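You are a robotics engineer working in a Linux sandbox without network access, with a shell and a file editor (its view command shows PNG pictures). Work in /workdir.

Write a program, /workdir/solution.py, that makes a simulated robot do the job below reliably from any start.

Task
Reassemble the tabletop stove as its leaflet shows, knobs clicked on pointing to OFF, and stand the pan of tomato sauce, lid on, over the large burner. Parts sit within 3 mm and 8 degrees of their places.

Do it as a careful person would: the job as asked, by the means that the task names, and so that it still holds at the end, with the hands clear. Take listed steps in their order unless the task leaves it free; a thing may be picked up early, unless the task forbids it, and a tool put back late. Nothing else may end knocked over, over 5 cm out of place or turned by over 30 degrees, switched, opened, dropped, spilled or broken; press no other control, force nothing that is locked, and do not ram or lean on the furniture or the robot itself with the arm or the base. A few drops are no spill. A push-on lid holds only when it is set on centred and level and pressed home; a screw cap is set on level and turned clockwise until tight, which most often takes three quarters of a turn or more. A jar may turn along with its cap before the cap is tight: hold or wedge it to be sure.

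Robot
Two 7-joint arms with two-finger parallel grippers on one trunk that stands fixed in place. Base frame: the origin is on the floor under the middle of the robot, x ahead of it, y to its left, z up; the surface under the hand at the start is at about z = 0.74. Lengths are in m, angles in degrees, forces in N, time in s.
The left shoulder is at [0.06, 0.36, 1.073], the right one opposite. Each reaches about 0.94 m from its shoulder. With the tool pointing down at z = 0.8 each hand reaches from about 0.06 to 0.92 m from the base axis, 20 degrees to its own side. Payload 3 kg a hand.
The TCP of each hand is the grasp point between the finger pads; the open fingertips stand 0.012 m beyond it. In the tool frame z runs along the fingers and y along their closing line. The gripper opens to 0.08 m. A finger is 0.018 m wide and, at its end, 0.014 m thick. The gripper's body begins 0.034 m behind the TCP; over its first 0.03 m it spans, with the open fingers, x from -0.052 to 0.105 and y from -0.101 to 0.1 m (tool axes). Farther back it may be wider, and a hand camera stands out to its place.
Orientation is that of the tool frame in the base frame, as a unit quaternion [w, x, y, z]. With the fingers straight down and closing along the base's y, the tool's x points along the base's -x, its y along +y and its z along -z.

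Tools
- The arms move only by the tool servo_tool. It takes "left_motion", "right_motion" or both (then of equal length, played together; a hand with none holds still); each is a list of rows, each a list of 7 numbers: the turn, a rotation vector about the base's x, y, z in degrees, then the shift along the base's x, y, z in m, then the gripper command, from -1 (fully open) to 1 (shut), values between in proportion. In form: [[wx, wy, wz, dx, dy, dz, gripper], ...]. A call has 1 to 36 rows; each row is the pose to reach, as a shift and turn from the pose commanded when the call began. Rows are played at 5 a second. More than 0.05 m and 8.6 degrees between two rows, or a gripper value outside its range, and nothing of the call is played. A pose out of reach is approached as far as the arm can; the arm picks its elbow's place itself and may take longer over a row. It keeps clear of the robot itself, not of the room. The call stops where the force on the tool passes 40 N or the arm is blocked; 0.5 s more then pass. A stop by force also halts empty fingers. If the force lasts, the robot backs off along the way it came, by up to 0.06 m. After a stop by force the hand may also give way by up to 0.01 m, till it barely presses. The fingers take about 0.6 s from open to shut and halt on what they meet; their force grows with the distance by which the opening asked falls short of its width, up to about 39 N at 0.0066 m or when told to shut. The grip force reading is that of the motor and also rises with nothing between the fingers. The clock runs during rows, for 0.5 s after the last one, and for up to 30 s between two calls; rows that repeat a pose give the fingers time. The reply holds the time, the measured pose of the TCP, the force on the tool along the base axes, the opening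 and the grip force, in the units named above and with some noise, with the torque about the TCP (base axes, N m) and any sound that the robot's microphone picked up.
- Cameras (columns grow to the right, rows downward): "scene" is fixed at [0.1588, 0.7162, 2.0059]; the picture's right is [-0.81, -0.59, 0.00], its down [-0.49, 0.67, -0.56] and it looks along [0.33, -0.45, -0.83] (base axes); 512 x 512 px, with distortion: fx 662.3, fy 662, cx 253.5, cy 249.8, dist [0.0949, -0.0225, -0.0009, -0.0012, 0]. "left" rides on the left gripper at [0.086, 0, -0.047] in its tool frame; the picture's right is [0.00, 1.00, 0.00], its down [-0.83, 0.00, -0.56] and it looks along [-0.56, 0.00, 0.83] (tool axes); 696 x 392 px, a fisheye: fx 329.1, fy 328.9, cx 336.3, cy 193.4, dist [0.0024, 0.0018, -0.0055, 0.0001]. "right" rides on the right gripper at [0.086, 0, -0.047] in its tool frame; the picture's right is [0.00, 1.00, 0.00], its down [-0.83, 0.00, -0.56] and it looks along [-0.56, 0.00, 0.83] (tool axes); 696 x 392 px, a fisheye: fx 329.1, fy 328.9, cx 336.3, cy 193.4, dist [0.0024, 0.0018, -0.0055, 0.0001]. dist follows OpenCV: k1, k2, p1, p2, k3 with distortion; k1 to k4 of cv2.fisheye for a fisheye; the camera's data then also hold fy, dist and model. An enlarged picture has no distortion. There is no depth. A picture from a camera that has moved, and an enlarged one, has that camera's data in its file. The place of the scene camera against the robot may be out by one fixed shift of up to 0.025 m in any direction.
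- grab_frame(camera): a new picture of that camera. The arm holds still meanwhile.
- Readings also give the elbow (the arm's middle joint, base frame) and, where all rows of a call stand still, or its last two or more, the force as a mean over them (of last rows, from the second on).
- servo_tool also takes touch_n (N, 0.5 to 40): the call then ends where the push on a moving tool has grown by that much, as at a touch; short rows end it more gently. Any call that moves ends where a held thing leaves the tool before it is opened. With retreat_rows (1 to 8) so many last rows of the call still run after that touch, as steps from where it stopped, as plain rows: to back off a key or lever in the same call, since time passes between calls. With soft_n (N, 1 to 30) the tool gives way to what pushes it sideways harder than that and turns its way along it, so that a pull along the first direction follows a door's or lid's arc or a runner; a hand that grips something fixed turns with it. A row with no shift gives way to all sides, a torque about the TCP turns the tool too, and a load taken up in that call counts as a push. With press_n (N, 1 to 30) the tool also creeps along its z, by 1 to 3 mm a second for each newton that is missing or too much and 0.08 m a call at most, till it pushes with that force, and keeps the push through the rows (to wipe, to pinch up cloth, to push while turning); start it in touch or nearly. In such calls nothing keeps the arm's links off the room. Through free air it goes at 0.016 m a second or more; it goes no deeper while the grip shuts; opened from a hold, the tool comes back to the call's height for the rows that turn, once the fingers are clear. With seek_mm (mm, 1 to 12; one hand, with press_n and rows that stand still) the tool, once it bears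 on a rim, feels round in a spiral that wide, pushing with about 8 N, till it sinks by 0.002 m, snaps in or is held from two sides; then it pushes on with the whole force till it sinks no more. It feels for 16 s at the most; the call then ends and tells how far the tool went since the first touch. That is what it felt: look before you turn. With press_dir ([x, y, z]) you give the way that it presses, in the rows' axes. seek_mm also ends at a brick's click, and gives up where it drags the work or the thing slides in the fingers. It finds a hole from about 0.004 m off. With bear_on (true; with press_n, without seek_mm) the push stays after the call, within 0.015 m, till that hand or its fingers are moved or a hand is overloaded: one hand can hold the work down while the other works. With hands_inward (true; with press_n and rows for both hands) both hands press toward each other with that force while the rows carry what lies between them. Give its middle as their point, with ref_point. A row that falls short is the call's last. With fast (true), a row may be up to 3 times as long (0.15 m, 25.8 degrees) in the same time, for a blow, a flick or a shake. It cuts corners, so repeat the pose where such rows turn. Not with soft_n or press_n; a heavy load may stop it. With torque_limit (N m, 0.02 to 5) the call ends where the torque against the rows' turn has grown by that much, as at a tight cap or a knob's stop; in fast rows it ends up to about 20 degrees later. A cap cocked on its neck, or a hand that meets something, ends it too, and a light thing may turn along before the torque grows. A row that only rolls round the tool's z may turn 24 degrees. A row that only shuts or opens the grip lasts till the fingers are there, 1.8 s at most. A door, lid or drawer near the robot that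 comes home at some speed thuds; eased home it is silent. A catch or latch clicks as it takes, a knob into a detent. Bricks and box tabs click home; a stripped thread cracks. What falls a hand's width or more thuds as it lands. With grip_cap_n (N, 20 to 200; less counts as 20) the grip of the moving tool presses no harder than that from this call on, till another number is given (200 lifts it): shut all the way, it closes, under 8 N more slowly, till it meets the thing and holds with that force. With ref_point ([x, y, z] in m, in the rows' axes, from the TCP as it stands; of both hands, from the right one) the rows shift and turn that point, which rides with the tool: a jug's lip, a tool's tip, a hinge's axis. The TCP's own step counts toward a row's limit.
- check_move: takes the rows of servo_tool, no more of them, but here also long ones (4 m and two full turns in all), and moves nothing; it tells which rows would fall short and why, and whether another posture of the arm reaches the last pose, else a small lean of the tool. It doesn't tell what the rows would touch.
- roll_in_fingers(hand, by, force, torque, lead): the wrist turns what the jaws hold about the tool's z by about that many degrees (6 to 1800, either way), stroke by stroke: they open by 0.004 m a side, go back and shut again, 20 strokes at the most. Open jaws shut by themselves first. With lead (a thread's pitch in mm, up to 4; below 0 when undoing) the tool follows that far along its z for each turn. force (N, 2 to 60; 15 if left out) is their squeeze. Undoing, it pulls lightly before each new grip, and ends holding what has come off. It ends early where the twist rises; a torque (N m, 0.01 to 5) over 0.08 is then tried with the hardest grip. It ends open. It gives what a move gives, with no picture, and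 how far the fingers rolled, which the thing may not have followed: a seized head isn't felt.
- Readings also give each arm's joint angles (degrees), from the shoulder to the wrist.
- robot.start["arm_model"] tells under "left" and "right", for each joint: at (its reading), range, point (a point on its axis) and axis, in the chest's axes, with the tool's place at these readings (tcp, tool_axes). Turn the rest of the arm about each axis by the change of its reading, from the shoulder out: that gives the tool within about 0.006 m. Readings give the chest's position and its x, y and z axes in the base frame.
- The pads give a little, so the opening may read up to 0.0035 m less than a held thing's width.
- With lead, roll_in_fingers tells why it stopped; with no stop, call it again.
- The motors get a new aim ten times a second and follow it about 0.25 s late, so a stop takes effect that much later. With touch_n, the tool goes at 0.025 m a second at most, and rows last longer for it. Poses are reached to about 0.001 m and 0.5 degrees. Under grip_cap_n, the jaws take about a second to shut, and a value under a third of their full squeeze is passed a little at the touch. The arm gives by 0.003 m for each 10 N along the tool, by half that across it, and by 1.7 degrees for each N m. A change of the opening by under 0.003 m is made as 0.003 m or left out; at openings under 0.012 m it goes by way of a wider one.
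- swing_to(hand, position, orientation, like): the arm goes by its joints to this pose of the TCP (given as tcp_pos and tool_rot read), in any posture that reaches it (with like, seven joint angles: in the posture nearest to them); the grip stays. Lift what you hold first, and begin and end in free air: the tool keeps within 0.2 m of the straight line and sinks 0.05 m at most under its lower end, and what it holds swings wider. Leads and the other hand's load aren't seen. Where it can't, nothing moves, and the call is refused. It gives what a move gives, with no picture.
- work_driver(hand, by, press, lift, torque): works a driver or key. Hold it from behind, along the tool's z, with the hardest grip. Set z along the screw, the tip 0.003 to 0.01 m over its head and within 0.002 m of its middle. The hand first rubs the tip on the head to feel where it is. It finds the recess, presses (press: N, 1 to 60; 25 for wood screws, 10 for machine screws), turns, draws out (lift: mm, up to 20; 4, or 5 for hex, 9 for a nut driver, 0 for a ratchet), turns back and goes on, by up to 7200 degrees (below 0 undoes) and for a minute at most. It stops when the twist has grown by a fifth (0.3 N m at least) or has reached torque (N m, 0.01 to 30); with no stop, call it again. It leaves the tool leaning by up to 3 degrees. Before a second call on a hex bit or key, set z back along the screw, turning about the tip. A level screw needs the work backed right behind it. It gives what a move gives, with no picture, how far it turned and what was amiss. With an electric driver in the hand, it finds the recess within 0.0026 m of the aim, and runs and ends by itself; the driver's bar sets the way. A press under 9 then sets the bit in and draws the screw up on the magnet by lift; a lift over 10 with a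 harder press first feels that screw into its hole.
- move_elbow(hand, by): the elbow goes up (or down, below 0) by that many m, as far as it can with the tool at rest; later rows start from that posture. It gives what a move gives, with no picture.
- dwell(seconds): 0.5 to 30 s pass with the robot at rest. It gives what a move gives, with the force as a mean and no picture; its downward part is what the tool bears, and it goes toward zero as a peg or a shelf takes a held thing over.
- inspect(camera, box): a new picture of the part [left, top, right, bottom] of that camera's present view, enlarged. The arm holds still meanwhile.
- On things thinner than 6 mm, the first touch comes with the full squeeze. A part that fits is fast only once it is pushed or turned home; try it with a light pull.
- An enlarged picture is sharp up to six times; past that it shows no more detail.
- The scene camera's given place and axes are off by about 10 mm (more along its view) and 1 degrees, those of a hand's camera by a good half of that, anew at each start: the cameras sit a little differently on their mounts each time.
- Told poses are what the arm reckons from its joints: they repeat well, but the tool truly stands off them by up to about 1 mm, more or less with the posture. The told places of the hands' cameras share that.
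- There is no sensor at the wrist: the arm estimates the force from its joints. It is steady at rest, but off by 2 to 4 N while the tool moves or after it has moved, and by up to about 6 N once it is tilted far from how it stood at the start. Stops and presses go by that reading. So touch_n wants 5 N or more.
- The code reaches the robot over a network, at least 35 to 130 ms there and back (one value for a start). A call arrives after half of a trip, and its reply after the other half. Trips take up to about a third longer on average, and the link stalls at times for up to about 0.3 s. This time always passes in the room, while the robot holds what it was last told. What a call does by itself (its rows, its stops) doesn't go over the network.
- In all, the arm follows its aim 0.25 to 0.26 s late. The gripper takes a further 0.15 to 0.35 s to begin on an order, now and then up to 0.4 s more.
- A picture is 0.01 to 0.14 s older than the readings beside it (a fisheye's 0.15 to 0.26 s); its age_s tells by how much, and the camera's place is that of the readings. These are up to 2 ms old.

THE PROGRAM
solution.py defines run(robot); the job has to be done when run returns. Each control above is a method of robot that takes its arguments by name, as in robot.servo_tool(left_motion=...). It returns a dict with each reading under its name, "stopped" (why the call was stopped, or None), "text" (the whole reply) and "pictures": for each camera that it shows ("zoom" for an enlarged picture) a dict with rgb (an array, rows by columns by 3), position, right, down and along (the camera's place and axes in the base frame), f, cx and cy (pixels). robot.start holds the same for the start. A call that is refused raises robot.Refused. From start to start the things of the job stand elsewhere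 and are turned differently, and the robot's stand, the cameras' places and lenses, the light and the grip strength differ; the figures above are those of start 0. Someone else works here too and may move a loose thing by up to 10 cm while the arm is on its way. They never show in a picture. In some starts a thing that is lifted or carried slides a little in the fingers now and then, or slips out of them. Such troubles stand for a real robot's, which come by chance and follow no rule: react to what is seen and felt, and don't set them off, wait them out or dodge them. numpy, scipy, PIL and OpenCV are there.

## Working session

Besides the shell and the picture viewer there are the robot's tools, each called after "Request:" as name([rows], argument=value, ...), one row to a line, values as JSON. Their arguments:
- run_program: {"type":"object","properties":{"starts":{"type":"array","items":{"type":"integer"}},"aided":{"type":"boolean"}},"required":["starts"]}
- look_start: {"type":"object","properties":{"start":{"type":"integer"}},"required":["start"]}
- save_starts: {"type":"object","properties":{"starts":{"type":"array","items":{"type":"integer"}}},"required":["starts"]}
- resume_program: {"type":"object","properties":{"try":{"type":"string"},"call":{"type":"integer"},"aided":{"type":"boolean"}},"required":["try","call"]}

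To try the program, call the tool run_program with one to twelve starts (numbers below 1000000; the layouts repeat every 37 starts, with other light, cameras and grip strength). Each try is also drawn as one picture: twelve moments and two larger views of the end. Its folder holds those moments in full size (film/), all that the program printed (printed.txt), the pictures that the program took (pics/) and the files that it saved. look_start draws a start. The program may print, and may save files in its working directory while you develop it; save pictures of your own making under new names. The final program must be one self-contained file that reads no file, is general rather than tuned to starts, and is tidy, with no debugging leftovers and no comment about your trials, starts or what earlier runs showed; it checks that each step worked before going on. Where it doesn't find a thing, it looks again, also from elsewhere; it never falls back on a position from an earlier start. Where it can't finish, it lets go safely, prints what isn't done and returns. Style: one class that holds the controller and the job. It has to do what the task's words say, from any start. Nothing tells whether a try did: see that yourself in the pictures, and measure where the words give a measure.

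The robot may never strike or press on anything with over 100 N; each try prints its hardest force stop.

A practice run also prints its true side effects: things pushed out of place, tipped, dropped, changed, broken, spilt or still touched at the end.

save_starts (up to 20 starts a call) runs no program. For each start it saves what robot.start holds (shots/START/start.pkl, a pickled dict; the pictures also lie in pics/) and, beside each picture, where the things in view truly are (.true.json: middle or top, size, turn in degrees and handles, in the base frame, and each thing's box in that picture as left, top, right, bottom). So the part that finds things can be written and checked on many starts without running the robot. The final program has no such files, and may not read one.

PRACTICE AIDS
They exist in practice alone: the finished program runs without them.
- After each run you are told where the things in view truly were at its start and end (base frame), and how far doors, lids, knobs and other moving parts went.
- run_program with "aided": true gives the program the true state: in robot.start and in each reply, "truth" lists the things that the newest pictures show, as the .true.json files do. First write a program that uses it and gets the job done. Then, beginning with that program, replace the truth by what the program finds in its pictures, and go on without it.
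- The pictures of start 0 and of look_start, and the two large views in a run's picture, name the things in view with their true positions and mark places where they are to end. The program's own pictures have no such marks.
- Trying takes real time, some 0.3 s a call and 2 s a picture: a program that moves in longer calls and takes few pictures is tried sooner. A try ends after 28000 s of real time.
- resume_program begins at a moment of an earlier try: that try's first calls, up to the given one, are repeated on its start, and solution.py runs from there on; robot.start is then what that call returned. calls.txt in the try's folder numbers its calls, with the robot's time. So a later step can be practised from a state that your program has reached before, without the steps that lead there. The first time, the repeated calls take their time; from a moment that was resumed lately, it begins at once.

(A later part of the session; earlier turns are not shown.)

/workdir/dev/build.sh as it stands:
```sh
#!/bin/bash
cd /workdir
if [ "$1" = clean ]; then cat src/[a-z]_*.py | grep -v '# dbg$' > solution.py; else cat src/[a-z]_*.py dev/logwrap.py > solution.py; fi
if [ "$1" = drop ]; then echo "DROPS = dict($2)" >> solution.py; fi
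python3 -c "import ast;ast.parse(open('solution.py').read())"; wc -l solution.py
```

```bash
cd /workdir; cat src/f_job.py
```

```text
# ---------------------------------------------------------------- the job

PARKED = {"left": (0.55, 0.58, 1.07), "right": (0.55, -0.56, 1.07)}
PLAIN_JOINTS = [0, 0, 0, 120, 0, 60, 0]
LOOKOUTS = {"right": [(0.5, -0.12), (0.76, -0.12), (0.73, -0.4), (0.44, -0.42)],
            "left": [(0.46, 0.3), (0.74, 0.38), (0.76, 0.1)]}
LOOKOUT_HEIGHT = 0.99
SEARCH_SPOTS = list(product((0.52, 0.76), (-0.46, -0.22, 0.02, 0.26)))
# Views of the stove for the left hand: y of the point looked at, distance, and the hand's yaw and pitch.
STOVE_VIEWS = ((-0.07, 0.22, -20, 0), (0.12, 0.2, 30, 20), (0.07, 0.22, 55, 0),
               (0.12, 0.2, -100, 0), (0.0, 0.22, -190, 12), (0.07, 0.32, -110, 0))
# Shifts in mm along the hand's x and y, and turns, with which to try a part that catches on a rim.
NUDGES = ((0, 0, 0), (0, 0, 0), (0.7, 0, 2), (-0.7, 0, -2), (0, 0.7, -2), (0, -0.7, 2),
          (1, 1, 0), (-1, -1, 0), (1, -1, 0), (-1, 1, 0))
OPEN = 0.08
KIT = [*["tube"] * 3, *(f"{size} {name}" for name in ("crown", "cap") for size in SIZES),
       *["knob"] * 3, *["stand"] * 3, "pan", "lid"]
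HANDLE_BEARING = 110  # of the pan on the stove, as the leaflet draws it
PAN_SEAT = 52  # mm over the stove's top
STOPOVER_COST = 1.0
TRIES = 20  # how many moves a step may take
ARM_GIVE = 0.3 * MM  # for each newton


class Trouble(Exception):
    """A step did not work out."""


def on_table(part):
    return part.pose is not None and part.pose[2, 3] < TABLE + 4 * MM and tilt_of(part.pose) < 4


def astray(part):
    """Tell whether a loose part lies askew or on top of something."""
    return part.pose is not None and not (part.place or on_table(part) or part.kind == "pan")


def hull(part):
    """Points that cover a part where it stands."""
    return apply(part.pose, skin(SHAPES[part.kind], 0.02))


def target_of(place):
    return place.base.pose @ place.pose


def unfilled(steps):
    """The empty places of the first step that has any."""
    return next((empty for step in steps if (empty := [place for place in step if not place.part])), [])


class StoveJob:
    """Drives the two arms through the steps of the leaflet."""

    def __init__(self, robot):
        self.robot = robot
        self.readings = dict(robot.start)
        self.grip = {hand: OPEN for hand in HANDS}
        self.mount = {hand: MOUNT for hand in HANDS}
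        self.stove = Record(kind="stove", pose=None, place=None)
        self.parts = [Record(kind=kind, pose=None, place=None, losses=0) for kind in KIT]
        self.steps = []  # the places of each step that has been begun
        self.clutter = np.zeros(MAP_SHAPE)
        self.hand = "right"
        self.held = None
        self.mishaps = []  # spots where a part may lie that has fallen or does not sit right
        self.sounds = ""
        self.surveyed = False
        self.setbacks = 0

    # ------------------------------------------------------------ moving the working hand

    def pose(self, hand=None):
        hand = hand or self.hand
        w, x, y, z = self.readings[f"{hand}_tool_rot"]
        pose = frame(*self.readings[f"{hand}_tcp_pos"])
        pose[:3, :3] = Rotation.from_quat([x, y, z, w]).as_matrix() * [-1, 1, -1]
        return pose

    def gap(self):
        return self.readings[f"{self.hand}_finger_gap"]

    def use(self, hand):
        """Go on with this empty hand, once the other is parked and its own shoulder is not wound up."""
        other = HANDS[hand == "left"]
        if norm(self.pose(other)[:3, 3] - PARKED[other]) > 0.02:
            self.hand = other
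            self.travel(frame(*PARKED[other]))
        self.hand = hand
        if abs(self.readings[f"{hand}_joint angles"][2]) > 60:
            self.travel(frame(*LOOKOUTS[hand][0], 1.08))
            log("unwind", self.readings[f"{hand}_joint angles"])  # dbg
            self.readings.update(self.call(self.robot.swing_to, hand=hand, position=self.readings[f"{hand}_tcp_pos"],
                                           orientation=self.readings[f"{hand}_tool_rot"], like=PLAIN_JOINTS))
            log("    to", self.readings[f"{hand}_joint angles"])  # dbg

    def call(self, control, **arguments):
        try:
            return control(**arguments)
        except self.robot.Refused as refusal:
            raise Trouble(f"the robot refused: {refusal}") from refusal

    def play(self, poses, **guards):
        """Play one row for each pose, and feel whether a held part is still there. Gives why the rows were stopped."""
        start = self.pose()
        command = float(np.clip(1 - 2 * self.grip[self.hand] / OPEN, -1, 1))
        turns = Rotation.from_matrix(poses[:, :3, :3] @ start[:3, :3].T).as_rotvec(degrees=True)
        rows = [[*row, command] for row in np.c_[turns, poses[:, :3, 3] - start[:3, 3]].tolist()]
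        reply = self.call(self.robot.servo_tool, **{f"{self.hand}_motion": rows}, **guards)
        self.readings.update(reply)
        self.sounds += str(reply.get("heard", ""))
        if reply["stopped"] or reply.get("heard"): log("   !", str(reply["stopped"]).split(": ")[-1][:45], reply.get("heard"))  # dbg
        if self.held and (self.gap() < self.held.gap - 3 * MM or "left the tool" in str(reply["stopped"])):
            lost, self.held = self.held, None
            before, after = start @ lost.pose, self.pose() @ lost.pose
            self.suspect(after[:3, 3] + np.clip((before - after)[:3, 3], -0.05, 0.05))
            raise Trouble(f"the {lost.part.kind} slipped out of the fingers")
        return reply["stopped"]

    def follow(self, leg, pace=1.0, rest=0):
        """Move through a run of stances, easing in and out, then rest for some rows."""
        slack = posture(self.hand, frame_of(leg)).slack
        if slack.min() < min(LEAST_SLACK, slack[0] - 0.1):
            raise Trouble(f"the {self.hand} arm cannot reach where it should go")
        steps = np.diff(leg, axis=0)
        rows = np.maximum(norm(steps[:, :3], axis=1) / 0.045, norm(steps[:, 3:], axis=1) / 7) * 1.3 / pace
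        rows = np.r_[0, np.cumsum(rows + 1e-9)]
        for start, end in pairwise(np.linspace(0, rows[-1], int(rows[-1] // 30) + 2)):
            time = np.linspace(0, 1, int(end - start) + 2)[1:]
            reached = start + (end - start) * np.r_[time - 0.3 * np.sin(2 * np.pi * time) / (2 * np.pi), np.ones(rest)]
            stances = np.column_stack([np.interp(reached, rows, column) for column in leg.T])
            stopped = self.play(frame_of(stances))
            miss = twist_of(inv(frame_of(stances[-1])) @ self.pose())
            if norm(miss[:3]) > 3 * MM: log("   miss", (miss[:3] / MM).round(1), np.degrees(miss[3:]).round(1))  # dbg
            if max(norm(miss[:3]) / (5 * MM), norm(miss[3:]) / np.radians(3)) > (1 if stopped else 3):
                raise Trouble(f"the {self.hand} arm was held up on its way")

    def move(self, pose, pace=1.0, rest=0):
        """Move straight to a pose nearby."""
        start, goal = stance_of(self.pose()), stance_of(pose)
        goal[3] = start[3] + wrap(goal[3] - start[3])
        self.follow(np.array([start, goal]), pace, rest)

    def travel(self, pose, pace=1.0, rest=0):
        """Bring the hand, with what it holds, to a pose by a way that is clear."""
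        points = skin(hand_shape(max(self.gap(), self.grip[self.hand])), 6 * MM)
        if self.held:
            points = load_points(self.held.part.kind, self.held.pose, self.gap())
        ends = [stance_for(self.hand, end) for end in (self.pose(), pose)]
        route = best_route(self.hand, *ends, self.obstacles(), points)
        legs = [leg for leg in route.legs if abs(leg[-1] - leg[0]).max() > 3 * MM] or route.legs[-1:]
        for leg in legs:
            self.follow(leg, pace, rest if leg is legs[-1] else 0)

    def lower(self, pose, step, touch, press=0.0):
        """Sink to a pose, lining up over it first, and press that far past it for a moment.

        A touch ends the move. Gives how far above the pose the hand has stayed.
        """
        up = way_out(pose)
        start, goal, way = stance_of(self.pose()), stance_of(pose), np.r_[up, 0, 0, 0]
        free = self.readings[f"{self.hand}_contact_force"][2]  # dbg
        goal[3] = start[3] + wrap(goal[3] - start[3])
        height = (start - goal) @ way
        count = int(np.clip((height + press) / step + 1, 3, 34))
        stances = goal + np.outer(np.r_[np.linspace(height, -press, count + 1)[1:], -press], way)
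        stances[0] += (start - goal - height * way) / 2
        touched = self.play(frame_of(stances), touch_n=touch)
        short = (self.pose() - pose)[:3, 3] @ up
        log("   short", round(short / MM, 1), "off", ((self.pose() - pose)[:2, 3] / MM).round(1), "push", round(self.readings[f"{self.hand}_contact_force"][2] - free, 1))  # dbg
        if not touched and short + press > 1 * MM:  # or the hand would drop by that much as it opens
            self.play(np.tile(raised(self.pose(), short + press - 0.5 * MM, up), (2, 1, 1)))
        return short

    def set_grip(self, gap):
        self.grip[self.hand] = gap
        self.play(np.tile(self.pose(), (3, 1, 1)))

    def scene(self, *without):
        """The shapes and poses of all things that stand somewhere."""
        return [(SHAPES[thing.kind], thing.pose) for thing in [self.stove, *self.parts]
                if thing.pose is not None and not any(thing is other for other in without)]

    def around(self, point, *without):
        """The things that may hide a point from a camera nearby."""
        return [(solids, pose) for solids, pose in self.scene(*without)
                if solids is STOVE or norm(pose[:3, 3] - point) < 0.22]

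    def obstacles(self, *without):
        return relief(self.scene(*without), self.clutter)

    # ------------------------------------------------------------ looking

    def look(self, points=None):
        """A picture from the hand's camera: its whole view, or enlarged round some points."""
        hand, pose = self.hand, self.pose()
        if points is None:
            picture = self.call(self.robot.grab_frame, camera=hand)["pictures"][hand]
        else:
            whole = view_of(self.robot.start["pictures"][hand], pose, self.mount[hand], 0)
            size = np.array(whole.image.shape[1::-1])
            pixels = np.clip(project(whole, points), 0, size)
            half = int(np.clip(np.ptp(pixels, axis=0).max() / 2 + 15, 58, size[1] // 2))
            middle = np.clip((pixels.min(0) + pixels.max(0)) / 2, half, size - half).astype(int)
            box = np.r_[middle - half, middle + half].tolist()
            picture = self.call(self.robot.inspect, camera=hand, box=box)["pictures"]["zoom"]
        return view_of(picture, pose, self.mount[hand], self.gap())

    def facing(self, point, distance, yaw, pitch=0.0):
        """The pose of the hand whose camera looks straight at a point."""
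        turned = frame(yaw=yaw, pitch=pitch)
        return frame(*point - apply(turned @ self.mount[self.hand], np.array([0, 0, distance]))) @ turned

    def look_from(self, pose):
        self.grip[self.hand] = OPEN
        self.travel(pose, rest=2)
        return self.look()

    def views_round(self, point):
        """Views of a spot and what lies round it, from three sides."""
        self.grip[self.hand] = OPEN
        poses = np.array([self.facing(point, 0.27, *way) for way in product(range(-180, 180, 15), (-15, 0, 20, 40))])
        cost, yaws = effort(self.hand, poses, OPEN, self.obstacles())
        sights, views = (poses @ self.mount[self.hand])[:, :3, 2], []
        cost += tilt_of(poses) / 15
        if cost.min() == np.inf:
            raise Trouble(f"the {self.hand} camera cannot get near enough")
        for _ in range(3):
            best = (cost + abs(yaws - stance_for(self.hand, self.pose())[3]) / 100).argmin()
            self.travel(poses[best], rest=2)
            views.append(self.look(point + 0.16 * np.vstack([np.eye(3)[:2], -np.eye(3)[:2]])))
            cost += 30 * np.maximum(0.7 - norm(sights - sights[best], axis=1), 0)
        return views

    def lookouts(self, hand):
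        """Poses from which a hand overlooks its side of the table; after each setback they are turned anew."""
        return [frame(*spot, LOOKOUT_HEIGHT, (0, 30, -30)[self.setbacks % 3]) for spot in LOOKOUTS[hand]]

    def calibrate(self):
        """Measure how the hand's camera sits on its mount, and where the stove is, from views of the stove."""
        side = 1 if self.hand == "left" else -1
        views, fits = [], []
        for y, distance, yaw, pitch in STOVE_VIEWS:
            point = apply(self.stove.pose, np.array([-0.01, side * y, 0]))
            pose = self.facing(point, distance, side * yaw, pitch)
            if posture(self.hand, pose).slack > 0:
                self.travel(pose, rest=2)
                view = self.look(point + 0.12 * np.vstack([np.eye(3)[:2], -np.eye(3)[:2]]))
                found = fit_stove(view, self.stove.pose)
                if found.found > 0.55:
                    views.append(view)
                    fits.append(found)
        if len(views) < 4:
            raise Trouble(f"the {self.hand} camera cannot make out the stove")
        correction, pose, error = calibrate(views, fits)
        log(self.hand, "calibrated", show(pose), round(error, 2), [round(f.found, 2) for f in fits])  # dbg
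        if error > 2:
            raise Trouble(f"the {self.hand} camera's views of the stove do not agree")
        self.mount[self.hand] = self.mount[self.hand] @ correction
        self.stove.pose = frame(*stance_of(pose)[:4])

    def survey(self):
        """Find the stove, the loose parts and whatever else is on the table."""
        views = []
        for hand in sorted(HANDS, key=lambda hand: hand != self.hand):
            self.use(hand)
            own = [self.look_from(pose) for pose in self.lookouts(hand)]
            if all(mount is MOUNT for mount in self.mount.values()):
                self.stove.pose = spot_stove(own[0])
            if self.mount[hand] is MOUNT:
                self.calibrate()
            for view in own:
                view.camera = view.hand @ self.mount[hand]
            views += own
        for part in self.parts:
            if on_table(part):
                part.pose = None
        self.detect(views)
        self.clutter = clutter(views, self.scene())
        self.surveyed = True

    def missing(self):
        return [part for part in self.parts if part.pose is None and not (self.held and self.held.part is part)]

    def detect(self, views):
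        """Look for the missing parts on the table."""
        known, candidates = self.scene(), []
        for kind in {part.kind for part in self.missing()}:
            for score, spot in hints(views, kind, known, 2 + KIT.count(kind)):
                near = best_views(views, np.r_[spot, TABLE + LOOKS[kind][1] * MM], known)
                if near:
                    found = settle(near, kind, frame(*spot, TABLE), known)
                    candidates.append(Record(**vars(found), kind=kind, score=score * found.found ** 2))
< truncated lines 296-554 >
...s_right(part, place, [view]):
            self.confirm(part, place)
        part.place, place.part = place, part

    def sits_right(self, part, place, views):
        """Measure where the views show a part, and tell whether that is in its place."""
        self.measure_base(place, views)
        target = target_of(place)
        others = self.around(target[:3, 3], part)
        found = fit(views, SHAPES[part.kind], target, SEATED, others)
        found = recheck_turn(views, part.kind, found, 25, SEATED, others)
        error = twist_of(inv(target) @ found.pose)
        log("   CHECK", part.kind, (error[:3] / MM).round(1), np.degrees(error[3:]).round(1), round(found.found, 2), found.points)  # dbg
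        part.pose = found.pose
        return (found.found > 0.45 and norm(error[:3]) < 2.5 * MM and error[2] < 1.5 * MM
                and norm(error[3:5]) < np.radians(3) and abs(error[5]) < np.radians(5))

    def confirm(self, part, place):
        """Make sure, from three sides, that a part sits in its place."""
        if not self.sits_right(part, place, self.views_round(part.pose[:3, 3])):
            self.lose(part)
            raise Trouble(f"the {part.kind} does not sit right")

    def push(self, part, plan):
        """Push a part with shut fingers, if it stands as the plan has it. Gives the pose that it should have then."""
        origin = part.pose
        log("push", show(part.pose), "to", show(plan.result), plan.hand, stance_of(plan.poses[0]).round(3), round(plan.cost, 1))  # dbg
        self.approach(part, plan.hand, plan.poses[0], 0)
        if turn_between(origin, part.pose) > 8:
            return part.pose
        sweep = stance_for(self.hand, part.pose @ inv(origin) @ plan.poses)
        if self.lower(frame_of(sweep[0]), 5 * MM, 9) > 3 * MM:
            raise Trouble(f"the hand met something on its way down to the {part.kind}")
        guess, part.pose = part.pose @ inv(origin) @ plan.result, None
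        self.follow(sweep, 0.2)
        self.follow(np.array([sweep[-1], (sweep[-1] + sweep[-2]) / 2]), 0.2)
        self.move(raised(self.pose(), HOVER), 0.5, rest=2)
        return guess

    def push_pan(self, pan, plan):
        """Push the pan, and see where it has gone."""
        guess = self.push(pan, plan)
        found = settle([self.look()], "pan", guess, self.scene(pan), 0.02)
        log("   pushed", show(found.pose), "guess", show(guess), round(found.found, 2), found.points)  # dbg
        if found.found < 0.4:
            raise Trouble("the pan is not where it should be")
        pan.pose = found.pose

    # ------------------------------------------------------------ the steps

    def leaflet(self):
        """The leaflet's steps one by one, each as the places that it fills.

        A place lies on a base and is known by marks on it; its part slides in over a depth.
        """
        def on_stove(kind, size, height, depth, yaw=0):
            x, marks = (SPINDLE_X, SPINDLES) if kind == "knob" else (BURNER_X, BURNERS)
            return Record(kind=kind, base=self.stove, marks=marks[size], depth=depth * MM, part=None,
                          pose=frame(x * MM, SIZES[size][1] * MM, height * MM, yaw))

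        def on_part(kind, below, height, depth):
            return Record(kind=kind, base=below.part, marks=SHAPES[below.kind], depth=depth * MM, part=None,
                          pose=frame(z=height * MM))

        yield (tubes := [on_stove("tube", size, 3.8, 12) for size in SIZES])
        crowns = [on_stove(f"{size} crown", size, 16, 18) for size in SIZES]
        for crown, tube in zip(crowns, tubes):
            crown.pose[:2, 3] = (crown.pose + inv(self.stove.pose) @ tube.part.pose)[:2, 3] / 2
        yield crowns
        yield [on_part(f"{size} cap", crown, 15, 4) for size, crown in zip(SIZES, crowns)]
        yield [on_stove("knob", size, 2, 12) for size in SIZES]
        yield [on_stove("stand", size, 0.3, 5) for size in SIZES]
        yield [pan := on_stove("pan", "large", PAN_SEAT, 3, HANDLE_BEARING)]
        yield [on_part("lid", pan, 39.8, 5)]

    def free_spots(self, part, yaws, origin):
        """Where a part can stand for a while.

        That is on the table, and for the pan also over the middle burner. A small part that has fallen
        over is stood up on a corner of the stove, where the hand has room to lean.
        """
        maps = self.obstacles(part)
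        spots = table_spots(part.kind, yaws[0], origin, maps)
        if part.kind == "pan":
            spots.append(apply(self.stove.pose, np.array([BURNER_X, 0, PAN_SEAT]) * MM))
        if part.kind in ("tube", "knob") and tilt_of(origin) > 45:
            spots = apply(self.stove.pose, np.array(list(product((-82, 82), (-197, 197), [0]))) * MM)
        return roomy(part.kind, np.array([frame(*spot, yaw) for spot in spots for yaw in yaws]), maps)

    def plan_away(self, part):
        """The best way to carry a part to another free spot. A tube that cannot be stood up is laid where it can."""
        maps, yaws = self.obstacles(part), stance_of(np.array([self.stove.pose, part.pose]))[:, 3]
        if part.kind not in SYMMETRY:
            yaws = [0]
        elif part.kind == "knob":
            yaws = np.arange(0, 360, 30)
        poses = [part.pose, upended(*SHAPES["tube"], part.pose)] if part.kind == "tube" else [part.pose]

        def best(spots):
            plans = [plan_carry(part.kind, pose, spot, maps, LITTLE_CARE) for pose, spot in product(poses, spots)]
            return min(plans, key=lambda plan: plan.cost, default=Record(cost=np.inf))

        plan = best(spot for spot in self.free_spots(part, yaws, part.pose)
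                    if astray(part) or norm((spot - part.pose)[:2, 3]) > 0.05)
        if plan.cost == np.inf and part.kind == "tube" and tilt_of(part.pose) > 45:
            plan = best(frame(*spot, 90) @ inv(ON_FLANK) for spot in table_spots("lid", 0, part.pose, maps)[1:])
        return plan

    def clear_away(self, parts):
        """Carry the first of these parts that a hand can take to another free spot. Tells whether there was one."""
        for part in parts:
            plan = self.plan_away(part)
            log("clear", part.kind, show(part.pose), round(plan.cost, 1))  # dbg
            if plan.cost < np.inf:
                log(f"{self.readings['time_s']:.0f}s", part.kind, show(part.pose), "->", "away", plan.hand, stance_of(plan.take)[3:].round(), stance_of(plan.put).round(3), round(plan.cost, 1))  # dbg
                part.pose = plan.origin
                self.carry(part, plan, None)
                return True
        return False

    def rake_in(self, part):
        """Draw a part that is out of reach nearer, with the ring of a stand. Tells whether there was a way."""
        stands = [other for other in self.parts if other.kind == "stand" and not other.place and other is not part]
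        plans = [plan_rake(part.kind, part.pose, stand.pose, self.obstacles(part, stand)) for stand in stands]
        stand, plan = min(zip(stands, plans), key=lambda pair: pair[1].cost, default=(None, Record(cost=np.inf)))
        log("rake", part.kind, show(part.pose), [round(plan.cost, 1) for plan in plans])  # dbg
        if plan.cost < np.inf: log(f"{self.readings['time_s']:.0f}s", "stand", show(stand.pose), "->", "rake", plan.hand, stance_of(plan.take)[3:].round(), stance_of(plan.put).round(3), plan.shift)  # dbg
        if plan.cost < np.inf and self.take(stand, plan):
            spot, back = plan.target @ plan.turn, -RAKE_PLAY * unit(plan.shift)
            self.travel(raised(self.hand_over(spot), 0.045), self.held.pace, rest=2)
            self.look_at_load()
            self.move(raised(self.hand_over(spot), 0.035), self.held.pace / 3)
            low = raised(self.hand_over(spot), 1.5 * MM)
            if self.lower(low, 3 * MM, 9) > 4 * MM:
                raise Trouble(f"the stand does not go round the {part.kind}")
            part.pose = frame(*plan.shift + back) @ part.pose
            self.move(frame(*plan.shift) @ low, 0.15)
            self.move(frame(*plan.shift + back) @ low, 0.15)
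            self.move(raised(self.pose(), 0.02), 0.2)
            self.free_hand()
        return plan.cost < np.inf

    def make_way(self, part):
        """For a part that no hand can take: draw it nearer, clear away a loose neighbour, or push it into the open."""
        gaps = {cdist(hull(other)[:, :2], hull(part)[:, :2]).min(): other for other in self.parts
                if other is not part and not other.place and other.kind != "pan"}
        if self.rake_in(part) or self.clear_away([gaps[gap] for gap in sorted(gaps) if gap < 0.1]):
            return
        shove = plan_shove(part.kind, part.pose, self.obstacles(part), self.obstacles())
        if not shove:
            if astray(part):
                self.lose(part)
            raise Trouble(f"there is no way to carry the {part.kind}")
        self.suspect(self.push(part, shove)[:3, 3])

    def choose(self, places):
        """Which part to carry next, to which place (none for a stopover), and how."""
        parts = [part for part in self.parts if not part.place and any(part.kind == place.kind for place in places)]
        plans = np.full((len(parts), len(places)), Record(cost=np.inf))
        for i, part in enumerate(parts):
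            maps = self.obstacles(part)
            for j, place in enumerate(places):
                if place.kind == part.kind:
                    plans[i, j] = plan_carry(part.kind, part.pose, target_of(place), maps)
        cost = np.array([[min(plan.cost, 20) + 100 * (part.kind != place.kind) for plan, place in zip(row, places)]
                         for row, part in zip(plans, parts)])
        pairs = zip(*linear_sum_assignment(cost))
        i, j = min(pairs, key=lambda at: cost[at] + (getattr(plans[at], "hand", None) != self.hand))
        part, place, plan = parts[i], places[j], plans[i, j]
        if plan.cost > 5:
            target = target_of(place)
            turns = (0, -15, -30) if part.kind == "pan" else (0, 45, -45) if "crown" in part.kind else (0,)
            spots = self.free_spots(part, np.add(turns, stance_of(target)[3]), part.pose)
            other = plan_stopover(part.kind, part.pose, target, spots, self.obstacles(part))
            if other.cost + STOPOVER_COST < plan.cost:
                place, plan = None, other
        if plan.cost < np.inf: log(f"{self.readings['time_s']:.0f}s", part.kind, show(part.pose), "->", "place" if place else "stopover", plan.hand, stance_of(plan.take)[3:].round(), stance_of(plan.put).round(3), round(plan.cost, 1))  # dbg
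        return part, place, plan

    def free_hand(self):
        """After a setback: stand whatever is still held on a free spot, and rise clear."""
        if self.held:
            part, maps = self.held.part, self.obstacles()
            spots = self.free_spots(part, stance_of(self.held.origin)[3] + np.arange(0, 360, 15), self.held.origin)
            poses, here = np.reshape([self.hand_over(spot) for spot in spots], (-1, 4, 4)), self.pose()
            cost, yaw = effort(self.hand, poses, self.gap(), maps)
            cost += abs(yaw - stance_for(self.hand, here)[3]) / 200 + norm(spots[:, :3, 3] - here[:3, 3], axis=1)
            self.move(raised(self.pose(), 0.02), 0.2)
            if cost.min(initial=np.inf) == np.inf:
                raise Trouble(f"there is nowhere to stand the {part.kind}")
            self.set_down(spots[cost.argmin()])
        elif self.pose()[2, 3] < LOOKOUT_HEIGHT - HOVER:
            self.let_go()

    def carry(self, part, plan, place):
        """Carry a part to a place, or to the plan's own target if there is none."""
        if place and part.kind == "pan":  # the pan will hide its burner
            self.use(plan.hand)
            self.travel(raised(plan.put, 0.02), rest=2)
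            self.measure_base(place, [self.look(self.marks(place))])
        if not self.take(part, plan):
            return
        if not place:
            self.set_down(plan.target @ plan.turn)
            return
        place.pose = place.pose @ plan.turn
        self.put(place)
        if part.kind == "lid":
            self.confirm(place.base, place.base.place)

    def advance(self):
        """Make one move toward filling the places of the steps that have been begun."""
        if not self.surveyed:
            self.survey()
        self.search()
        strays = sorted(filter(astray, self.parts), key=lambda part: -hull(part)[:, 2].max())
        if self.clear_away(strays):
            return
        if self.missing():
            raise Trouble("cannot find the " + " and the ".join(part.kind for part in self.missing()))
        if strays:
            self.make_way(strays[0])
            return
        places, pan = unfilled(self.steps), self.parts[KIT.index("pan")]
        if places[0].kind == "pan" and on_table(pan):
            push = plan_push(pan.pose, self.obstacles(pan), self.obstacles())
            if push:
                self.push_pan(pan, push)
                return
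        part, place, plan = self.choose(places)
        if plan.cost < np.inf:
            self.carry(part, plan, place)
        else:
            self.make_way(part)

    def complete(self, step):
        """Fill the places of a step, and first any of an earlier step that have become empty."""
        self.steps.append(step)
        troubled = False
        for _ in range(TRIES):
            try:
                if troubled:
                    self.free_hand()
                troubled = False
                self.advance()
            except Trouble as trouble:
                log("TROUBLE", trouble)  # dbg
                print(f"Setback: {trouble}.")
                # A missing part explains a setback. Without one, the whole table is looked over again.
                self.surveyed &= bool(self.missing())
                self.setbacks, troubled = self.setbacks + 1, True
            if not unfilled(self.steps):
                return True
        return False

    def withdraw(self):
        """Let go of whatever is still held where it has something to stand on, and park the hand."""
        with suppress(Trouble):
            self.free_hand()
        with suppress(Trouble):
            if self.held:
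                self.lower(raised(self.pose(), TABLE - (self.pose() @ self.held.pose)[2, 3]), 5 * MM, 9)
                self.let_go()
        with suppress(Trouble):
            self.travel(frame(*PARKED[self.hand]))

    def run(self):
        for step in self.leaflet():
            if not self.complete(step):
                break
        self.withdraw()
        unfitted = [part.kind for part in self.parts if not part.place]
        if unfitted:
            print(f"Not done. Still to be fitted: {', '.join(unfitted)}.")
        else:
            print("The stove is assembled and the lidded pan stands on it.")


def run(robot):
    StoveJob(robot).run()
```

```bash
cd /workdir; sed -n 292,560p src/f_job.py
```

```text
                near = best_views(views, np.r_[spot, TABLE + LOOKS[kind][1] * MM], known)
                if near:
                    found = settle(near, kind, frame(*spot, TABLE), known)
                    candidates.append(Record(**vars(found), kind=kind, score=score * found.found ** 2))
        for candidate in sorted(candidates, key=lambda candidate: -candidate.score):
            wanted = [part for part in self.missing() if part.kind == candidate.kind]
            apart = all(norm(pose[:3, 3] - candidate.pose[:3, 3]) > 0.02 for _, pose in self.scene())
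            if wanted and apart and candidate.found > 0.52 and candidate.score > LOOKS[candidate.kind][4]:
                wanted[0].pose = frame(*candidate.pose[:2, 3], TABLE, stance_of(candidate.pose)[3])
                covered = cv2.dilate(footprints([(SHAPES[candidate.kind], candidate.pose)]), np.ones((21, 21)))
                self.clutter[covered > 0] = 0
                log("found", candidate.kind, show(candidate.pose), round(candidate.found, 2), round(candidate.score, 2))  # dbg

    def notice(self, view):
        """Tell whether a loose part that the view should show has gone from its place."""
        for part in self.parts:
            if part.pose is not None and not part.place and norm(part.pose[:3, 3] - view.camera[:3, 3]) < 0.3:
                others = self.around(part.pose[:3, 3], part)
                if best_views([view], part.pose[:3, 3] + (0, 0, 0.01), others):
                    found = fit([view], SHAPES[part.kind], part.pose, others=others, reaches=(2.5, 1.5, 1))
                    if found.points > 40 and found.found < 0.4:
                        log("   gone", part.kind, found.points, round(found.found, 2))  # dbg
                        self.lose(part)
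        return bool(self.missing())

    def suspect(self, spot):
        """Note a spot for a closer look."""
        if all(norm((spot - other)[:2]) > 0.06 for other in self.mishaps):
            self.mishaps.append(spot)

    def lose(self, part):
        """Forget where a part is, and count all that was fitted over it as loose again."""
        for other in self.parts[KIT.index(part.kind):]:
            if other.place and norm((other.pose - part.pose)[:2, 3]) < 0.02:
                other.place.part, other.place = None, None
        if part.losses or not on_table(part):
            self.suspect(part.pose[:3, 3])
        part.pose, part.losses = None, part.losses + 1

    def recover(self, views, point):
        """Look for the missing parts round a point, however they lie; those that are fitted last come first."""
        for part in self.missing()[::-1]:
            seats = [target_of(place) for step in self.steps for place in step
                     if place.kind == part.kind and not place.part and place.base.pose is not None]
            dump(self, views, part.kind, point)  # dbg
            near = [seat for seat in seats if norm(seat[:3, 3] - point) < 0.2]
            found = locate(views, part.kind, point, self.scene(), near)
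            log("located", part.kind, show(found.pose), round(found.found, 2))  # dbg
            if found.found > least_found(part.kind):
                part.pose = raised(found.pose, max(TABLE - underside(SHAPES[part.kind], found.pose), 0))
                if on_table(part):
                    part.pose = frame(*part.pose[:2, 3], TABLE, stance_of(part.pose)[3])

    def examine(self, spot):
        """Look round a spot for the missing parts and, once there are none, for any knocked out of place."""
        point = np.r_[spot[:2], TABLE + 0.04]
        self.use("left" if spot[1] > 0.15 else "right" if spot[1] < -0.15 else self.hand)
        views = self.views_round(point)
        self.recover(views, point)
        for part in self.parts[::-1]:
            if not self.missing() and norm(part.pose[:2, 3] - point[:2]) < 0.17:
                found = fit(views, SHAPES[part.kind], part.pose, SEATED, self.around(part.pose[:3, 3], part))
                log("   still", part.kind, bool(part.place), ((found.pose - part.pose)[:3, 3] / MM).round(1), round(tilt_of(inv(part.pose) @ found.pose), 1), round(found.found, 2), found.points)  # dbg
                moved = found.found > 0.5 and norm((found.pose - part.pose)[:3, 3]) > 2.5 * MM
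                if found.points > 100 and (moved or found.found < least_found(part.kind) - 0.12):
                    self.lose(part)
                    self.recover(views, point)

    def search(self):
        """Look for the missing parts: at the mishaps, from where the hand is, from the lookouts, closely all over."""
        mishaps, self.mishaps = self.mishaps, []
        for spot in mishaps:
            self.examine(spot)
        if not self.missing():
            return
        here = self.pose()
        stations = [(self.hand, raised(here, max(0.93 - here[2, 3], 0)))]
        for hand in sorted(HANDS, key=lambda hand: hand != self.hand):
            lookouts = sorted(self.lookouts(hand), key=lambda pose: norm((pose - here)[:2, 3]))
            stations += [(hand, pose) for pose in lookouts]
        views = []
        for hand, pose in stations:
            if self.missing():
                self.use(hand)
                views.append(self.look_from(pose))
                self.detect(views)
        for spot in sorted(SEARCH_SPOTS, key=lambda spot: norm(spot - here[:2, 3])):
            if self.missing():
                self.examine(spot)
        for spot in mishaps:  # for another look, at what the missing parts may have knocked
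            self.suspect(spot)

    # ------------------------------------------------------------ handling a part

    def approach(self, part, hand, pose, gap):
        """Bring a hand over its pose at a part and see that the part is there. Gives the view."""
        self.use(hand)
        self.grip[hand] = gap
        self.travel(raised(pose, HOVER, way_out(pose)), rest=2)
        view, others = self.look(), self.around(part.pose[:3, 3], part)
        if self.notice(view):
            raise Trouble("something has been moved")
        found = fit([view], SHAPES[part.kind], part.pose, others=others)
        turned = settle([view], part.kind, part.pose, others)
        if turned.found > found.found + 0.03:
            found = turned
        log("   above", show(found.pose), round(found.found, 2), found.points, "turned" if found is turned else "")  # dbg
        if found.found < least_found(part.kind) - 0.08:
            self.lose(part)
            raise Trouble(f"the {part.kind} is not where it was")
        part.pose = found.pose
        return view

    def take(self, part, plan):
        """Pick a part up. Gives False, and leaves it, if it turns out to stand otherwise than the plan has it."""
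        solids, grasp = SHAPES[part.kind], inv(plan.origin) @ plan.take
        views = [self.approach(part, plan.hand, plan.take, plan.width + FINGER_PLAY)]
        if turn_between(plan.origin, part.pose) > 8:
            return False
        others = self.around(part.pose[:3, 3], part)
        if self.lower(part.pose @ grasp, 5 * MM, 9) > 3 * MM:
            raise Trouble(f"the hand met something on its way down to the {part.kind}")
        views.append(self.look(hull(part)))
        near = fit(views[1:], solids, part.pose, others=others)
        if near.points > 40 and near.found < 0.5:
            self.lose(part)
            raise Trouble(f"the {part.kind} is not between the fingers")
        part.pose = fit(views, solids, part.pose, (2 * MM, 2 * MM, 2 * MM, 0.3, 0.3, 5), others).pose
        log("   close", show(part.pose), round(near.found, 2), near.points, "off", (twist_of(inv(self.pose()) @ part.pose @ grasp)[:3] / MM).round(1))  # dbg
        if norm((part.pose @ grasp - self.pose())[:3, 3]) > 0.8 * MM:
            self.move(part.pose @ grasp)
        hold = inv(self.pose()) @ part.pose
        hold[1, 3] = inv(grasp)[1, 3]
        self.set_grip(0)
        log("   gap", self.gap(), "of", plan.width)  # dbg
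        if abs(self.gap() - plan.width) > 4 * MM:
            raise Trouble(f"the fingers did not close on the {part.kind}")
        pitch = stance_of(plan.put)[4]
        self.held = Record(part=part, pose=hold, gap=self.gap(), origin=part.pose, blocked=False,
                           pace=0.45 if part.kind == "pan" else 0.9, pitches=(min(pitch - 4, -20), max(pitch + 4, 45)))
        part.pose = None
        self.move(raised(self.pose(), 0.02), self.held.pace / 3)
        return True

    def look_at_load(self, *also):
        """Look at the held part, and at some points near it, and measure how it sits in the fingers."""
        solids = SHAPES[self.held.part.kind]
        view = self.look(np.vstack([apply(self.pose() @ self.held.pose, skin(solids, 0.02)), *also]))
        found = fit_held(view, self.held.part.kind, self.held.pose)
        change = twist_of(inv(view.hand) @ found.pose @ inv(self.held.pose)); log("   hold", (change[:3] / MM).round(1), np.degrees(change[3:]).round(1), round(found.found, 2), found.points)  # dbg
        if found.found > 0.45:
            self.held.pose = inv(view.hand) @ found.pose
        view.fingers = view.fingers + placed(solids, self.held.pose)
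        return view

    def marks(self, place):
        return apply(place.base.pose, skin(place.marks, 0.02))

    def measure_base(self, place, views):
        """Measure where the thing stands that a place is on, if the views show enough of it."""
        base, target = place.base, target_of(place)
        others = self.around(target[:3, 3], base)
        found = fit(views, place.marks, base.pose, (2 * MM, 2 * MM, 1 * MM, 0.05, 0.05, 0.2), others, pivot=target)
        log("   base", ((found.pose @ place.pose - target)[:3, 3] / MM).round(1), round(found.found, 2), found.points)  # dbg
        if found.points < 60:
            return
        if found.found < 0.35:
            raise Trouble(f"the place for the {place.kind} is not where it was")
        for part in self.parts:
            if part.place and base is self.stove:
                part.pose = found.pose @ inv(base.pose) @ part.pose
        base.pose = found.pose

    def hand_for(self, target):
        """The pose of the hand that has the held part at a target, and level as far as the hand may lean."""
        yaw, pitch = stance_of(target @ inv(self.held.pose))[3:5]
        pitch = np.clip(pitch, *self.held.pitches)
        turned = frame(yaw=yaw, pitch=np.arange(pitch, max(pitch, 0) + 0.5))
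        poses = frame(*target[:3, 3]) @ turned @ frame(*-self.held.pose[:3, 3])
        return poses[np.argmax(posture(self.hand, poses).slack > 0)]

    def hand_over(self, spot):
        """The pose of the hand that stands the held part on a spot, or as low there as it and the fingertips can go."""
        pose = self.hand_for(spot)
        solids = SHAPES[self.held.part.kind]
        load = hand_shape(self.gap())[:2] + placed(solids, self.held.pose)
        return raised(pose, max(underside(solids, spot) - underside(load, pose), 0))

    def let_go(self):
        """Open the fingers a little and rise clear of what was between them."""
        if self.held:
            self.held.part.pose, self.held = self.pose() @ self.held.pose, None
        self.set_grip(self.gap() + FINGER_PLAY)
        self.move(raised(self.pose(), 0.02, way_out(self.pose())), 0.2)
        self.move(raised(self.pose(), HOVER - 0.02), rest=2)

    def set_down(self, spot):
        """Stand the held part on a free spot and let go."""
        part = self.held.part
        self.travel(raised(self.hand_over(spot), 0.015), self.held.pace, rest=2)
        self.look_at_load()
        self.move(raised(self.hand_over(spot), 0.01), self.held.pace / 3)
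        if self.lower(self.hand_over(spot), 1.5 * MM, 9, 1.5 * MM) > 7 * MM and not self.held.blocked:
            self.held.blocked = True  # if the next spot is no better, something hangs under the part
            self.clutter[footprints([(SHAPES[part.kind], spot)]) > 0] = CLUTTER_HEIGHT
            raise Trouble(f"something is in the way of the {part.kind}")
        self.let_go()
        part.pose = frame(*(part.pose - spot)[:2, 3]) @ spot

    def line_up(self, place, height, nudge=(0, 0, 0)):
        """Hold the part level at a height over its place. Gives the pose of the hand that has it in there."""
        goal = self.hand_for(target_of(place) @ frame(yaw=nudge[2]))
        goal[:2, 3] += unit(goal[:2, :2].T).T @ nudge[:2] * MM
        self.move(raised(goal, height), 0.2)
        return goal

    def slide_in(self, place):
        """Lower the held part into its place; if it catches on a rim, ease off and try beside it.

        A catch may swivel it in the fingers. After a large swivel it is drawn off straight, to be taken anew.
        """
        height, pitch = place.depth + 4 * MM, stance_of(self.pose())[4]
        for nudge in NUDGES:
            goal = self.line_up(place, height, nudge)
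            if abs(stance_of(goal)[4] - pitch) > 10.5 or tilt_of(goal @ self.held.pose) > 5:
                break
            short = self.lower(goal, 1.5 * MM, 12, 1 * MM)
            if short < (3 if place.kind == "knob" else 1.4) * MM:
                return goal
            height = short + 2 * MM
            self.move(raised(self.pose(), 2 * MM), 0.2)
            self.look_at_load()
        self.move(raised(self.line_up(place, height), place.depth + 0.01), 0.2)
        raise Trouble(f"the {place.kind} does not go into its place")

    def click_on(self, goal):
        """Push the held knob home, no harder than it takes to hear it snap."""
        for force in (20, 26, 32):
            if "snap" not in self.sounds:
                self.lower(goal, 1.5 * MM, force, (force + 10) * ARM_GIVE)
        if "snap" not in self.sounds:
            raise Trouble("the knob does not click on")

    def put(self, place):
        """Set the held part into its place, let go, and count it as fitted if it is seen to sit right."""
        part, self.sounds = self.held.part, ""
        self.travel(raised(self.hand_for(target_of(place)), place.depth + 0.04), self.held.pace, rest=2)
        try:
            high = self.look_at_load(self.marks(place))
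            self.measure_base(place, [high])
            self.move(raised(self.hand_for(target_of(place)), place.depth + 0.008), self.held.pace / 3, rest=2)
            low = self.look_at_load(self.marks(place))
            if place.base is self.stove:  # any other base is mostly hidden by now
                self.measure_base(place, [high, low])
            goal = self.slide_in(place)
            if part.kind == "knob":
                self.click_on(goal)
        except Trouble:
            self.suspect(target_of(place)[:3, 3])
            raise
        self.let_go()
        view = self.look(np.vstack([hull(part), self.marks(place)]))
        if not self.sits_right(part, place, [view]):
            self.confirm(part, place)
        part.place, place.part = place, part

    def sits_right(self, part, place, views):
        """Measure where the views show a part, and tell whether that is in its place."""
        self.measure_base(place, views)
```

```bash
cd /workdir; cat src/e_plan.py; dev/build.sh drop "state=('040_start282',108)"
```

```text
# ---------------------------------------------------------------- choosing grips

HOVER = 0.07
FINGER_PLAY = 8 * MM  # how much wider than a part the fingers come down
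FROM_TIP = frame(-9 * MM, 0, 12 * MM)  # the hand's frame as seen from the fingertips' lower edge when it leans
ON_FLANK = frame(-7 * MM, 0, 14.6 * MM, 0, 90)  # the frame under the middle of a lying tube, in its own
LITTLE_CARE = 0.25
EASY_REACH = 0.83  # from a shoulder, along the table
RAKE_PLAY = 5 * MM  # between a part and the ring that is put round it
PITCHES = (-8, -4, 0, 4, 8, 12, 16, 20, 25, 30, 35, 40)
SIDELONG = (64, 67, 70)  # pitches from which the hand can also take a part that lies on its side


def grips(width, low, yaws=(0,), cost=0.0, pitches=PITCHES, at=(0, 0), lean=3, stiff=1.0, lead=0, within=np.eye(4)):
    """Ways to hold a part: the hand's poses in the part's frame, and what each costs.

    The fingers close on a width at a spot given by radius and bearing, their lowest corner low above
    the part's underside. The stiffer the grip, the less the hand likes any pitch but its lean. As it
    pitches, it bears on the part up to lead nearer to that corner. These lengths are in mm.
    """
    yaw, pitch = (np.ravel(values) for values in np.meshgrid(yaws, pitches))
    sine = np.sin(np.radians(pitch))
    tip = frame(at[0] * MM, 0, (low + (9 - lead * abs(sine)) * abs(sine)) * MM, yaw, pitch)
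    return Record(width=width * MM, poses=within @ frame(yaw=at[1]) @ tip @ frame(-lead * MM * sine, 0, 12 * MM),
                  cost=cost + stiff * ((pitch - lean) / 25) ** 2)


def crown_grips(r):
    """Best is a grip that shows the fork to the camera and leaves the wrist some play; none may pinch the fork."""
    beside = np.arange(-50, 51, 10)
    return [grips(2 * r, 2, beside, lean=9), grips(2 * r, 2, beside + 180, cost=6),
            grips(2 * r, 7, np.arange(0, 360, 10), cost=12),
            grips(2 * r, 1.5, np.arange(125, 236, 5), cost=10, pitches=(28, 31, 34, 37), lead=-6)]


GRIPS = {
    "tube": [grips(14, 14.5, lead=10), grips(14, 17, (0, 180), cost=12, at=(5, 0)),
             grips(14, 12, cost=30, pitches=SIDELONG),
             *(grips(width, low, (yaw, yaw + 180), cost=30 + 2 * low, lead=10, within=ON_FLANK)
               for width, low, yaw in ((14, 1.5, 0), (14, 4, 0), (29.2, 2, 90), (29.2, 7, 90)))],
    **{f"{size} crown": crown_grips(r) for size, (r, _) in SIZES.items()},
    **{f"{size} cap": [grips(2 * r, 1.5, stiff=2, lead=10), grips(2 * r, 4, cost=8)] for size, (r, _) in SIZES.items()},
    "knob": [grips(11.2, 15.2, (0, 180)), grips(28.5, 15.2, (-90, 90), cost=3),
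             grips(11.2, 15.2, (0, 180), cost=12, pitches=(-18, -13)),
             grips(31.8, 2.5, np.arange(0, 360, 15), cost=30, pitches=SIDELONG)],
    "stand": [grips(6, 40.5, (180,), at=(40, 45)),
              grips(6, 40.5, cost=0.5, pitches=(*PITCHES, 50, 60, 70), at=(40, 45))],
    "pan": [grips(20, 16, pitches=(33,), at=(92, 0), stiff=0)],
    "lid": [grips(27.5, 23)],
}


def effort(hand, poses, width, maps):
    """What it costs to have the open hand at these poses, infinite where it cannot be, and its yaw there."""
    arm, lifted = posture(hand, poses), posture(hand, raised(poses, HOVER))
    slack = np.minimum(arm.slack, lifted.slack)
    able = (slack > 0) & (abs(arm.yaw - lifted.yaw) < 1) & (tilt_of(poses) < max(SIDELONG) + 2)
    able[able] = clearance(maps, frame(*arm.wrist[able].T), skin([ring(45, (-45, 0))], 0.02)) > 0
    corners = skin(hand_shape(width + FINGER_PLAY), 0.02)
    able[able] = (apply(poses[able], corners)[..., 2] > TABLE - 1.5 * MM + 6 * MM * (corners[:, 2] > 0.03)).all(1)
    room = clearance(maps, poses[able], skin(hand_shape(width + FINGER_PLAY), 4 * MM))
    sight = clearance(maps, poses[able], np.linspace(MOUNT[:3, 3], (-0.035, 0, 0.01), 12))
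    cost = np.full(slack.shape, np.inf)
    cost[able] = np.where(room > 0, 3 * MM / (room + 1e-9), np.inf) + 1.5 * (sight == 0)
    return cost + np.maximum(2 - slack, 0) ** 2 / 3 + abs(stance_of(poses)[..., 5]) / 6, arm.yaw


def load_points(kind, hold, gap):
    """Points that cover a hand and the part that it holds."""
    return np.vstack([skin(hand_shape(gap), 6 * MM), apply(hold, skin(SHAPES[kind], 6 * MM))])


def plan_carry(kind, origin, target, maps, care=1.0):
    """The best way to take a part from one pose to another in one grip: the hand and its two poses.

    The less care the target calls for, the less it matters how good the grip is.
    """
    turns = frame(yaw=np.arange(0, 360, SYMMETRY.get(kind, 10)))
    options = []
    for hand, ways in product(HANDS, GRIPS[kind]):
        takes, puts = (pose @ turns @ ways.poses[:, None] for pose in (origin, target))
        (take, take_yaw), (put, put_yaw) = (effort(hand, poses, ways.width, maps) for poses in (takes, puts))
        winding = abs(take_yaw[:, :, None] - put_yaw[:, None]) / 200
        cost = care * ways.cost[:, None, None] + take[:, :, None] + put[:, None] + winding
        cost += norm(target[:3, 3] - origin[:3, 3])
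        for way, i, j in zip(*np.unravel_index(np.argsort(cost, None)[:4], cost.shape)):
            options.append(Record(cost=cost[way, i, j], hand=hand, width=ways.width, origin=origin, target=target,
                                  take=takes[way, i], put=puts[way, j], turn=turns[j] @ inv(turns[i])))
    for option in sorted((option for option in options if option.cost < np.inf), key=lambda option: option.cost):
        ends = [stance_for(option.hand, raised(pose, 0.03)) for pose in (option.take, option.put)]
        if best_route(option.hand, *ends, maps, load_points(kind, inv(option.take) @ origin, option.width)).reachable:
            return option
    return Record(cost=np.inf)


def roomy(kind, poses, maps):
    """Those of the poses in which a part has plenty of room round it."""
    return poses[clearance(maps, raised(poses, 0.015), skin(SHAPES[kind], 6 * MM)) == MARGINS[-1]]


def table_spots(kind, yaw, origin, maps):
    """Spots on the table for a part: at its origin, and some free ones that are handy for the arms."""
    grid = frame(*np.meshgrid(np.arange(0.4, 0.8, 0.02), np.arange(-0.5, 0.45, 0.02)), TABLE, yaw).reshape(-1, 4, 4)
    spots, handy = [np.r_[origin[:2, 3], TABLE]], (0.42, origin[1, 3] / 2, TABLE)
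    for spot in sorted(roomy(kind, grid, maps)[:, :3, 3], key=lambda spot: norm(spot - handy)):
        if len(spots) < 6 and norm(spots - spot, axis=1).min() > 0.12:
            spots.append(spot)
    return spots


def plan_stopover(kind, origin, target, spots, maps):
    """The best carry to one of the spots from where one more carry gets the part to its target."""
    best = Record(cost=np.inf)
    for spot in spots:
        second = plan_carry(kind, spot, target, maps)
        if second.cost < best.cost:
            first = plan_carry(kind, origin, spot, maps, LITTLE_CARE)
            if first.cost + second.cost < best.cost:
                best = Record(**{**vars(first), "cost": first.cost + second.cost})
    return best


def plan_rake(kind, pose, stand, maps):
    """The best way to put a stand's ring round a part that is far out, and the shift that draws it within reach."""
    middle, radius = cv2.minEnclosingCircle(apply(pose, edges(SHAPES[kind])[0])[:, :2].astype(np.float32))
    x, y = min((shoulder[:2] - middle for shoulder in SHOULDERS.values()), key=norm)
    play, length = SHAPES["stand"][0].bore - radius - RAKE_PLAY, np.hypot(x, y) - EASY_REACH
    if play > 0 and length > 0.02:
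        for turn in (0, 15, -15, 30, -30):
            toward = frame(*middle, TABLE, np.degrees(np.arctan2(y, x)) + turn)
            target, shifts = toward @ frame(play, yaw=45), frame(*np.outer(toward[:3, 0], np.linspace(0, length, 6)))
            if clearance(maps, shifts @ target, skin(SHAPES["stand"], 6 * MM)).min() >= MARGINS[1]:
                plan = plan_carry("stand", stand, target, maps, LITTLE_CARE)
                if plan.cost < np.inf and effort(plan.hand, shifts @ plan.put, plan.width, maps)[0].max() < np.inf:
                    return Record(**vars(plan), shift=shifts[-1, :3, 3])
    return Record(cost=np.inf)


def best_push(poses, cost, results, maps):
    """The best of the runs of poses that shut fingers could follow, with the hand for it and its result."""
    options = []
    for hand in HANDS:
        own, yaw = effort(hand, poses, -FINGER_PLAY, maps)
        own = np.where(abs(np.diff(yaw)).max(1) < 90, own.max(1) + cost, np.inf)
        options.append(Record(cost=own.min(), hand=hand, poses=poses[own.argmin()], result=results[own.argmin()]))
    return min(options, key=lambda option: option.cost)


def plan_shove(kind, pose, maps, maps_with_part):
    """The best way to push a part along the table with the side of a finger, to where the hands have more room."""
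    points, probes = apply(pose, skin(SHAPES[kind], 6 * MM)), grips(0, 2, np.arange(0, 360, 15)).poses
    middle = np.r_[(points.min(0) + points.max(0))[:2] / 2, TABLE]
    low = min((points[:, 2].max() - TABLE) / 2 / MM + 1, 8)

    def room_at(spot):
        return sum(np.isfinite(effort(hand, frame(*spot) @ probes, -FINGER_PLAY, maps)[0]).sum() for hand in HANDS)

    options, to_beat = [], 1.5 * room_at(middle)
    for bearing, length in product(range(0, 360, 15), (0.03, 0.06, 0.1)):
        shift = length * frame(yaw=bearing)[:3, 0]
        if clearance(maps, frame(*np.outer(shift, np.linspace(0.3, 1.3, 8))), points).min() > 0:
            options.append(Record(bearing=bearing, length=length, shift=shift, room=room_at(middle + shift)))
    slants = np.r_[-30:31:10, 150:211:10]
    for option in sorted((option for option in options if option.room > to_beat), key=lambda option: -option.room):
        ways, toward = grips(0, low, slants + 90, lead=10), frame(*middle, option.bearing)
        behind = apply(inv(toward), points)[:, 0].min() - 14 * MM
        aside = np.repeat([0, -7 * MM, 7 * MM], len(ways.poses))
        run = frame(behind + np.linspace(-8 * MM, option.length, 6), aside[:, None])
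        poses = toward @ run @ np.tile(ways.poses, (3, 1, 1))[:, None]
        cost = np.tile(ways.cost + abs(wrap(stance_of(ways.poses)[:, 3] - 90, 180)) / 10, 3) + 2 * (aside != 0)
        cost[clearance(maps_with_part, poses[:, 0], skin(hand_shape(0), 4 * MM)) == 0] = np.inf
        plan = best_push(poses, cost, [frame(*option.shift) @ pose] * len(poses), maps)
        if plan.cost < np.inf:
            return plan
    return None


def plan_swing(pan, turn, maps, maps_with_pan):
    """The best way to push the pan's handle round by an angle."""
    side = np.sign(turn)
    radius, slant, pitch = (np.ravel(values) for values in np.meshgrid(
        np.arange(90, 165, 10) * MM, np.arange(-50, 51, 10), np.arange(1, 41, 3)))
    # The fingers' lowest edge passes 8 mm under the handle's top, 4 mm clear of its side.
    clear = (13 + 14 * abs(np.sin(np.radians(slant))) + 8 * np.tan(np.radians(pitch))) * MM
    ways = frame(radius, -side * clear, 33 * MM, side * 90 + slant, pitch) @ FROM_TIP
    poses = pan @ frame(yaw=np.linspace(0, turn + 2 * side, 6)) @ ways[:, None]
    cost = 15 * (0.16 - radius) + abs(slant) / 40 + pitch / 50
    cost[clearance(maps_with_pan, raised(poses[:, 0], 8 * MM), skin(hand_shape(0), 4 * MM)) == 0] = np.inf
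    return best_push(poses, cost, [pan @ frame(yaw=turn)] * len(poses), maps)


def plan_draw(pan, maps):
    """The best way to draw the pan nearer, the fingers hooked just inside its rim and well above the sauce."""
    bearings, pitches = (np.ravel(values) for values in np.meshgrid(np.arange(120, 241, 10), np.arange(5, 31, 5)))
    toward = frame(*pan[:3, 3], bearings)
    poses = toward[:, None] @ frame(np.linspace(45, 100, 6) * MM, 0, 35 * MM, 0, pitches[:, None]) @ FROM_TIP
    results = toward @ frame(39 * MM) @ inv(toward) @ pan
    free = clearance(maps, results, skin(SHAPES["pan"], 6 * MM)) > 0
    return best_push(poses, np.where(free, abs(bearings - 180) / 60, np.inf), results, maps)


def plan_push(pan, maps, maps_with_pan):
    """The way to push the pan so that a hand can take it by its handle, if it needs that and there is one."""
    turns, (ways,) = np.arange(-60, 61, 3), GRIPS["pan"]
    poses = pan @ frame(yaw=turns) @ ways.poses[0]
    cost = np.min([effort(hand, poses, ways.width, maps)[0] for hand in HANDS], 0)
    cost += abs(turns) / 60 + 0.8 * (turns != 0)
    best = turns[cost.argmin()] if cost.min() < np.inf else 0
    plans = [plan_swing(pan, turn, maps, maps_with_pan) for turn in (best, 0.7 * best, 0.4 * best) if abs(turn) >= 3]
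    if cost[turns == 0] == np.inf:
        plans.append(plan_draw(pan, maps))
    return next((plan for plan in plans if plan.cost < np.inf), None)
1955 solution.py
```

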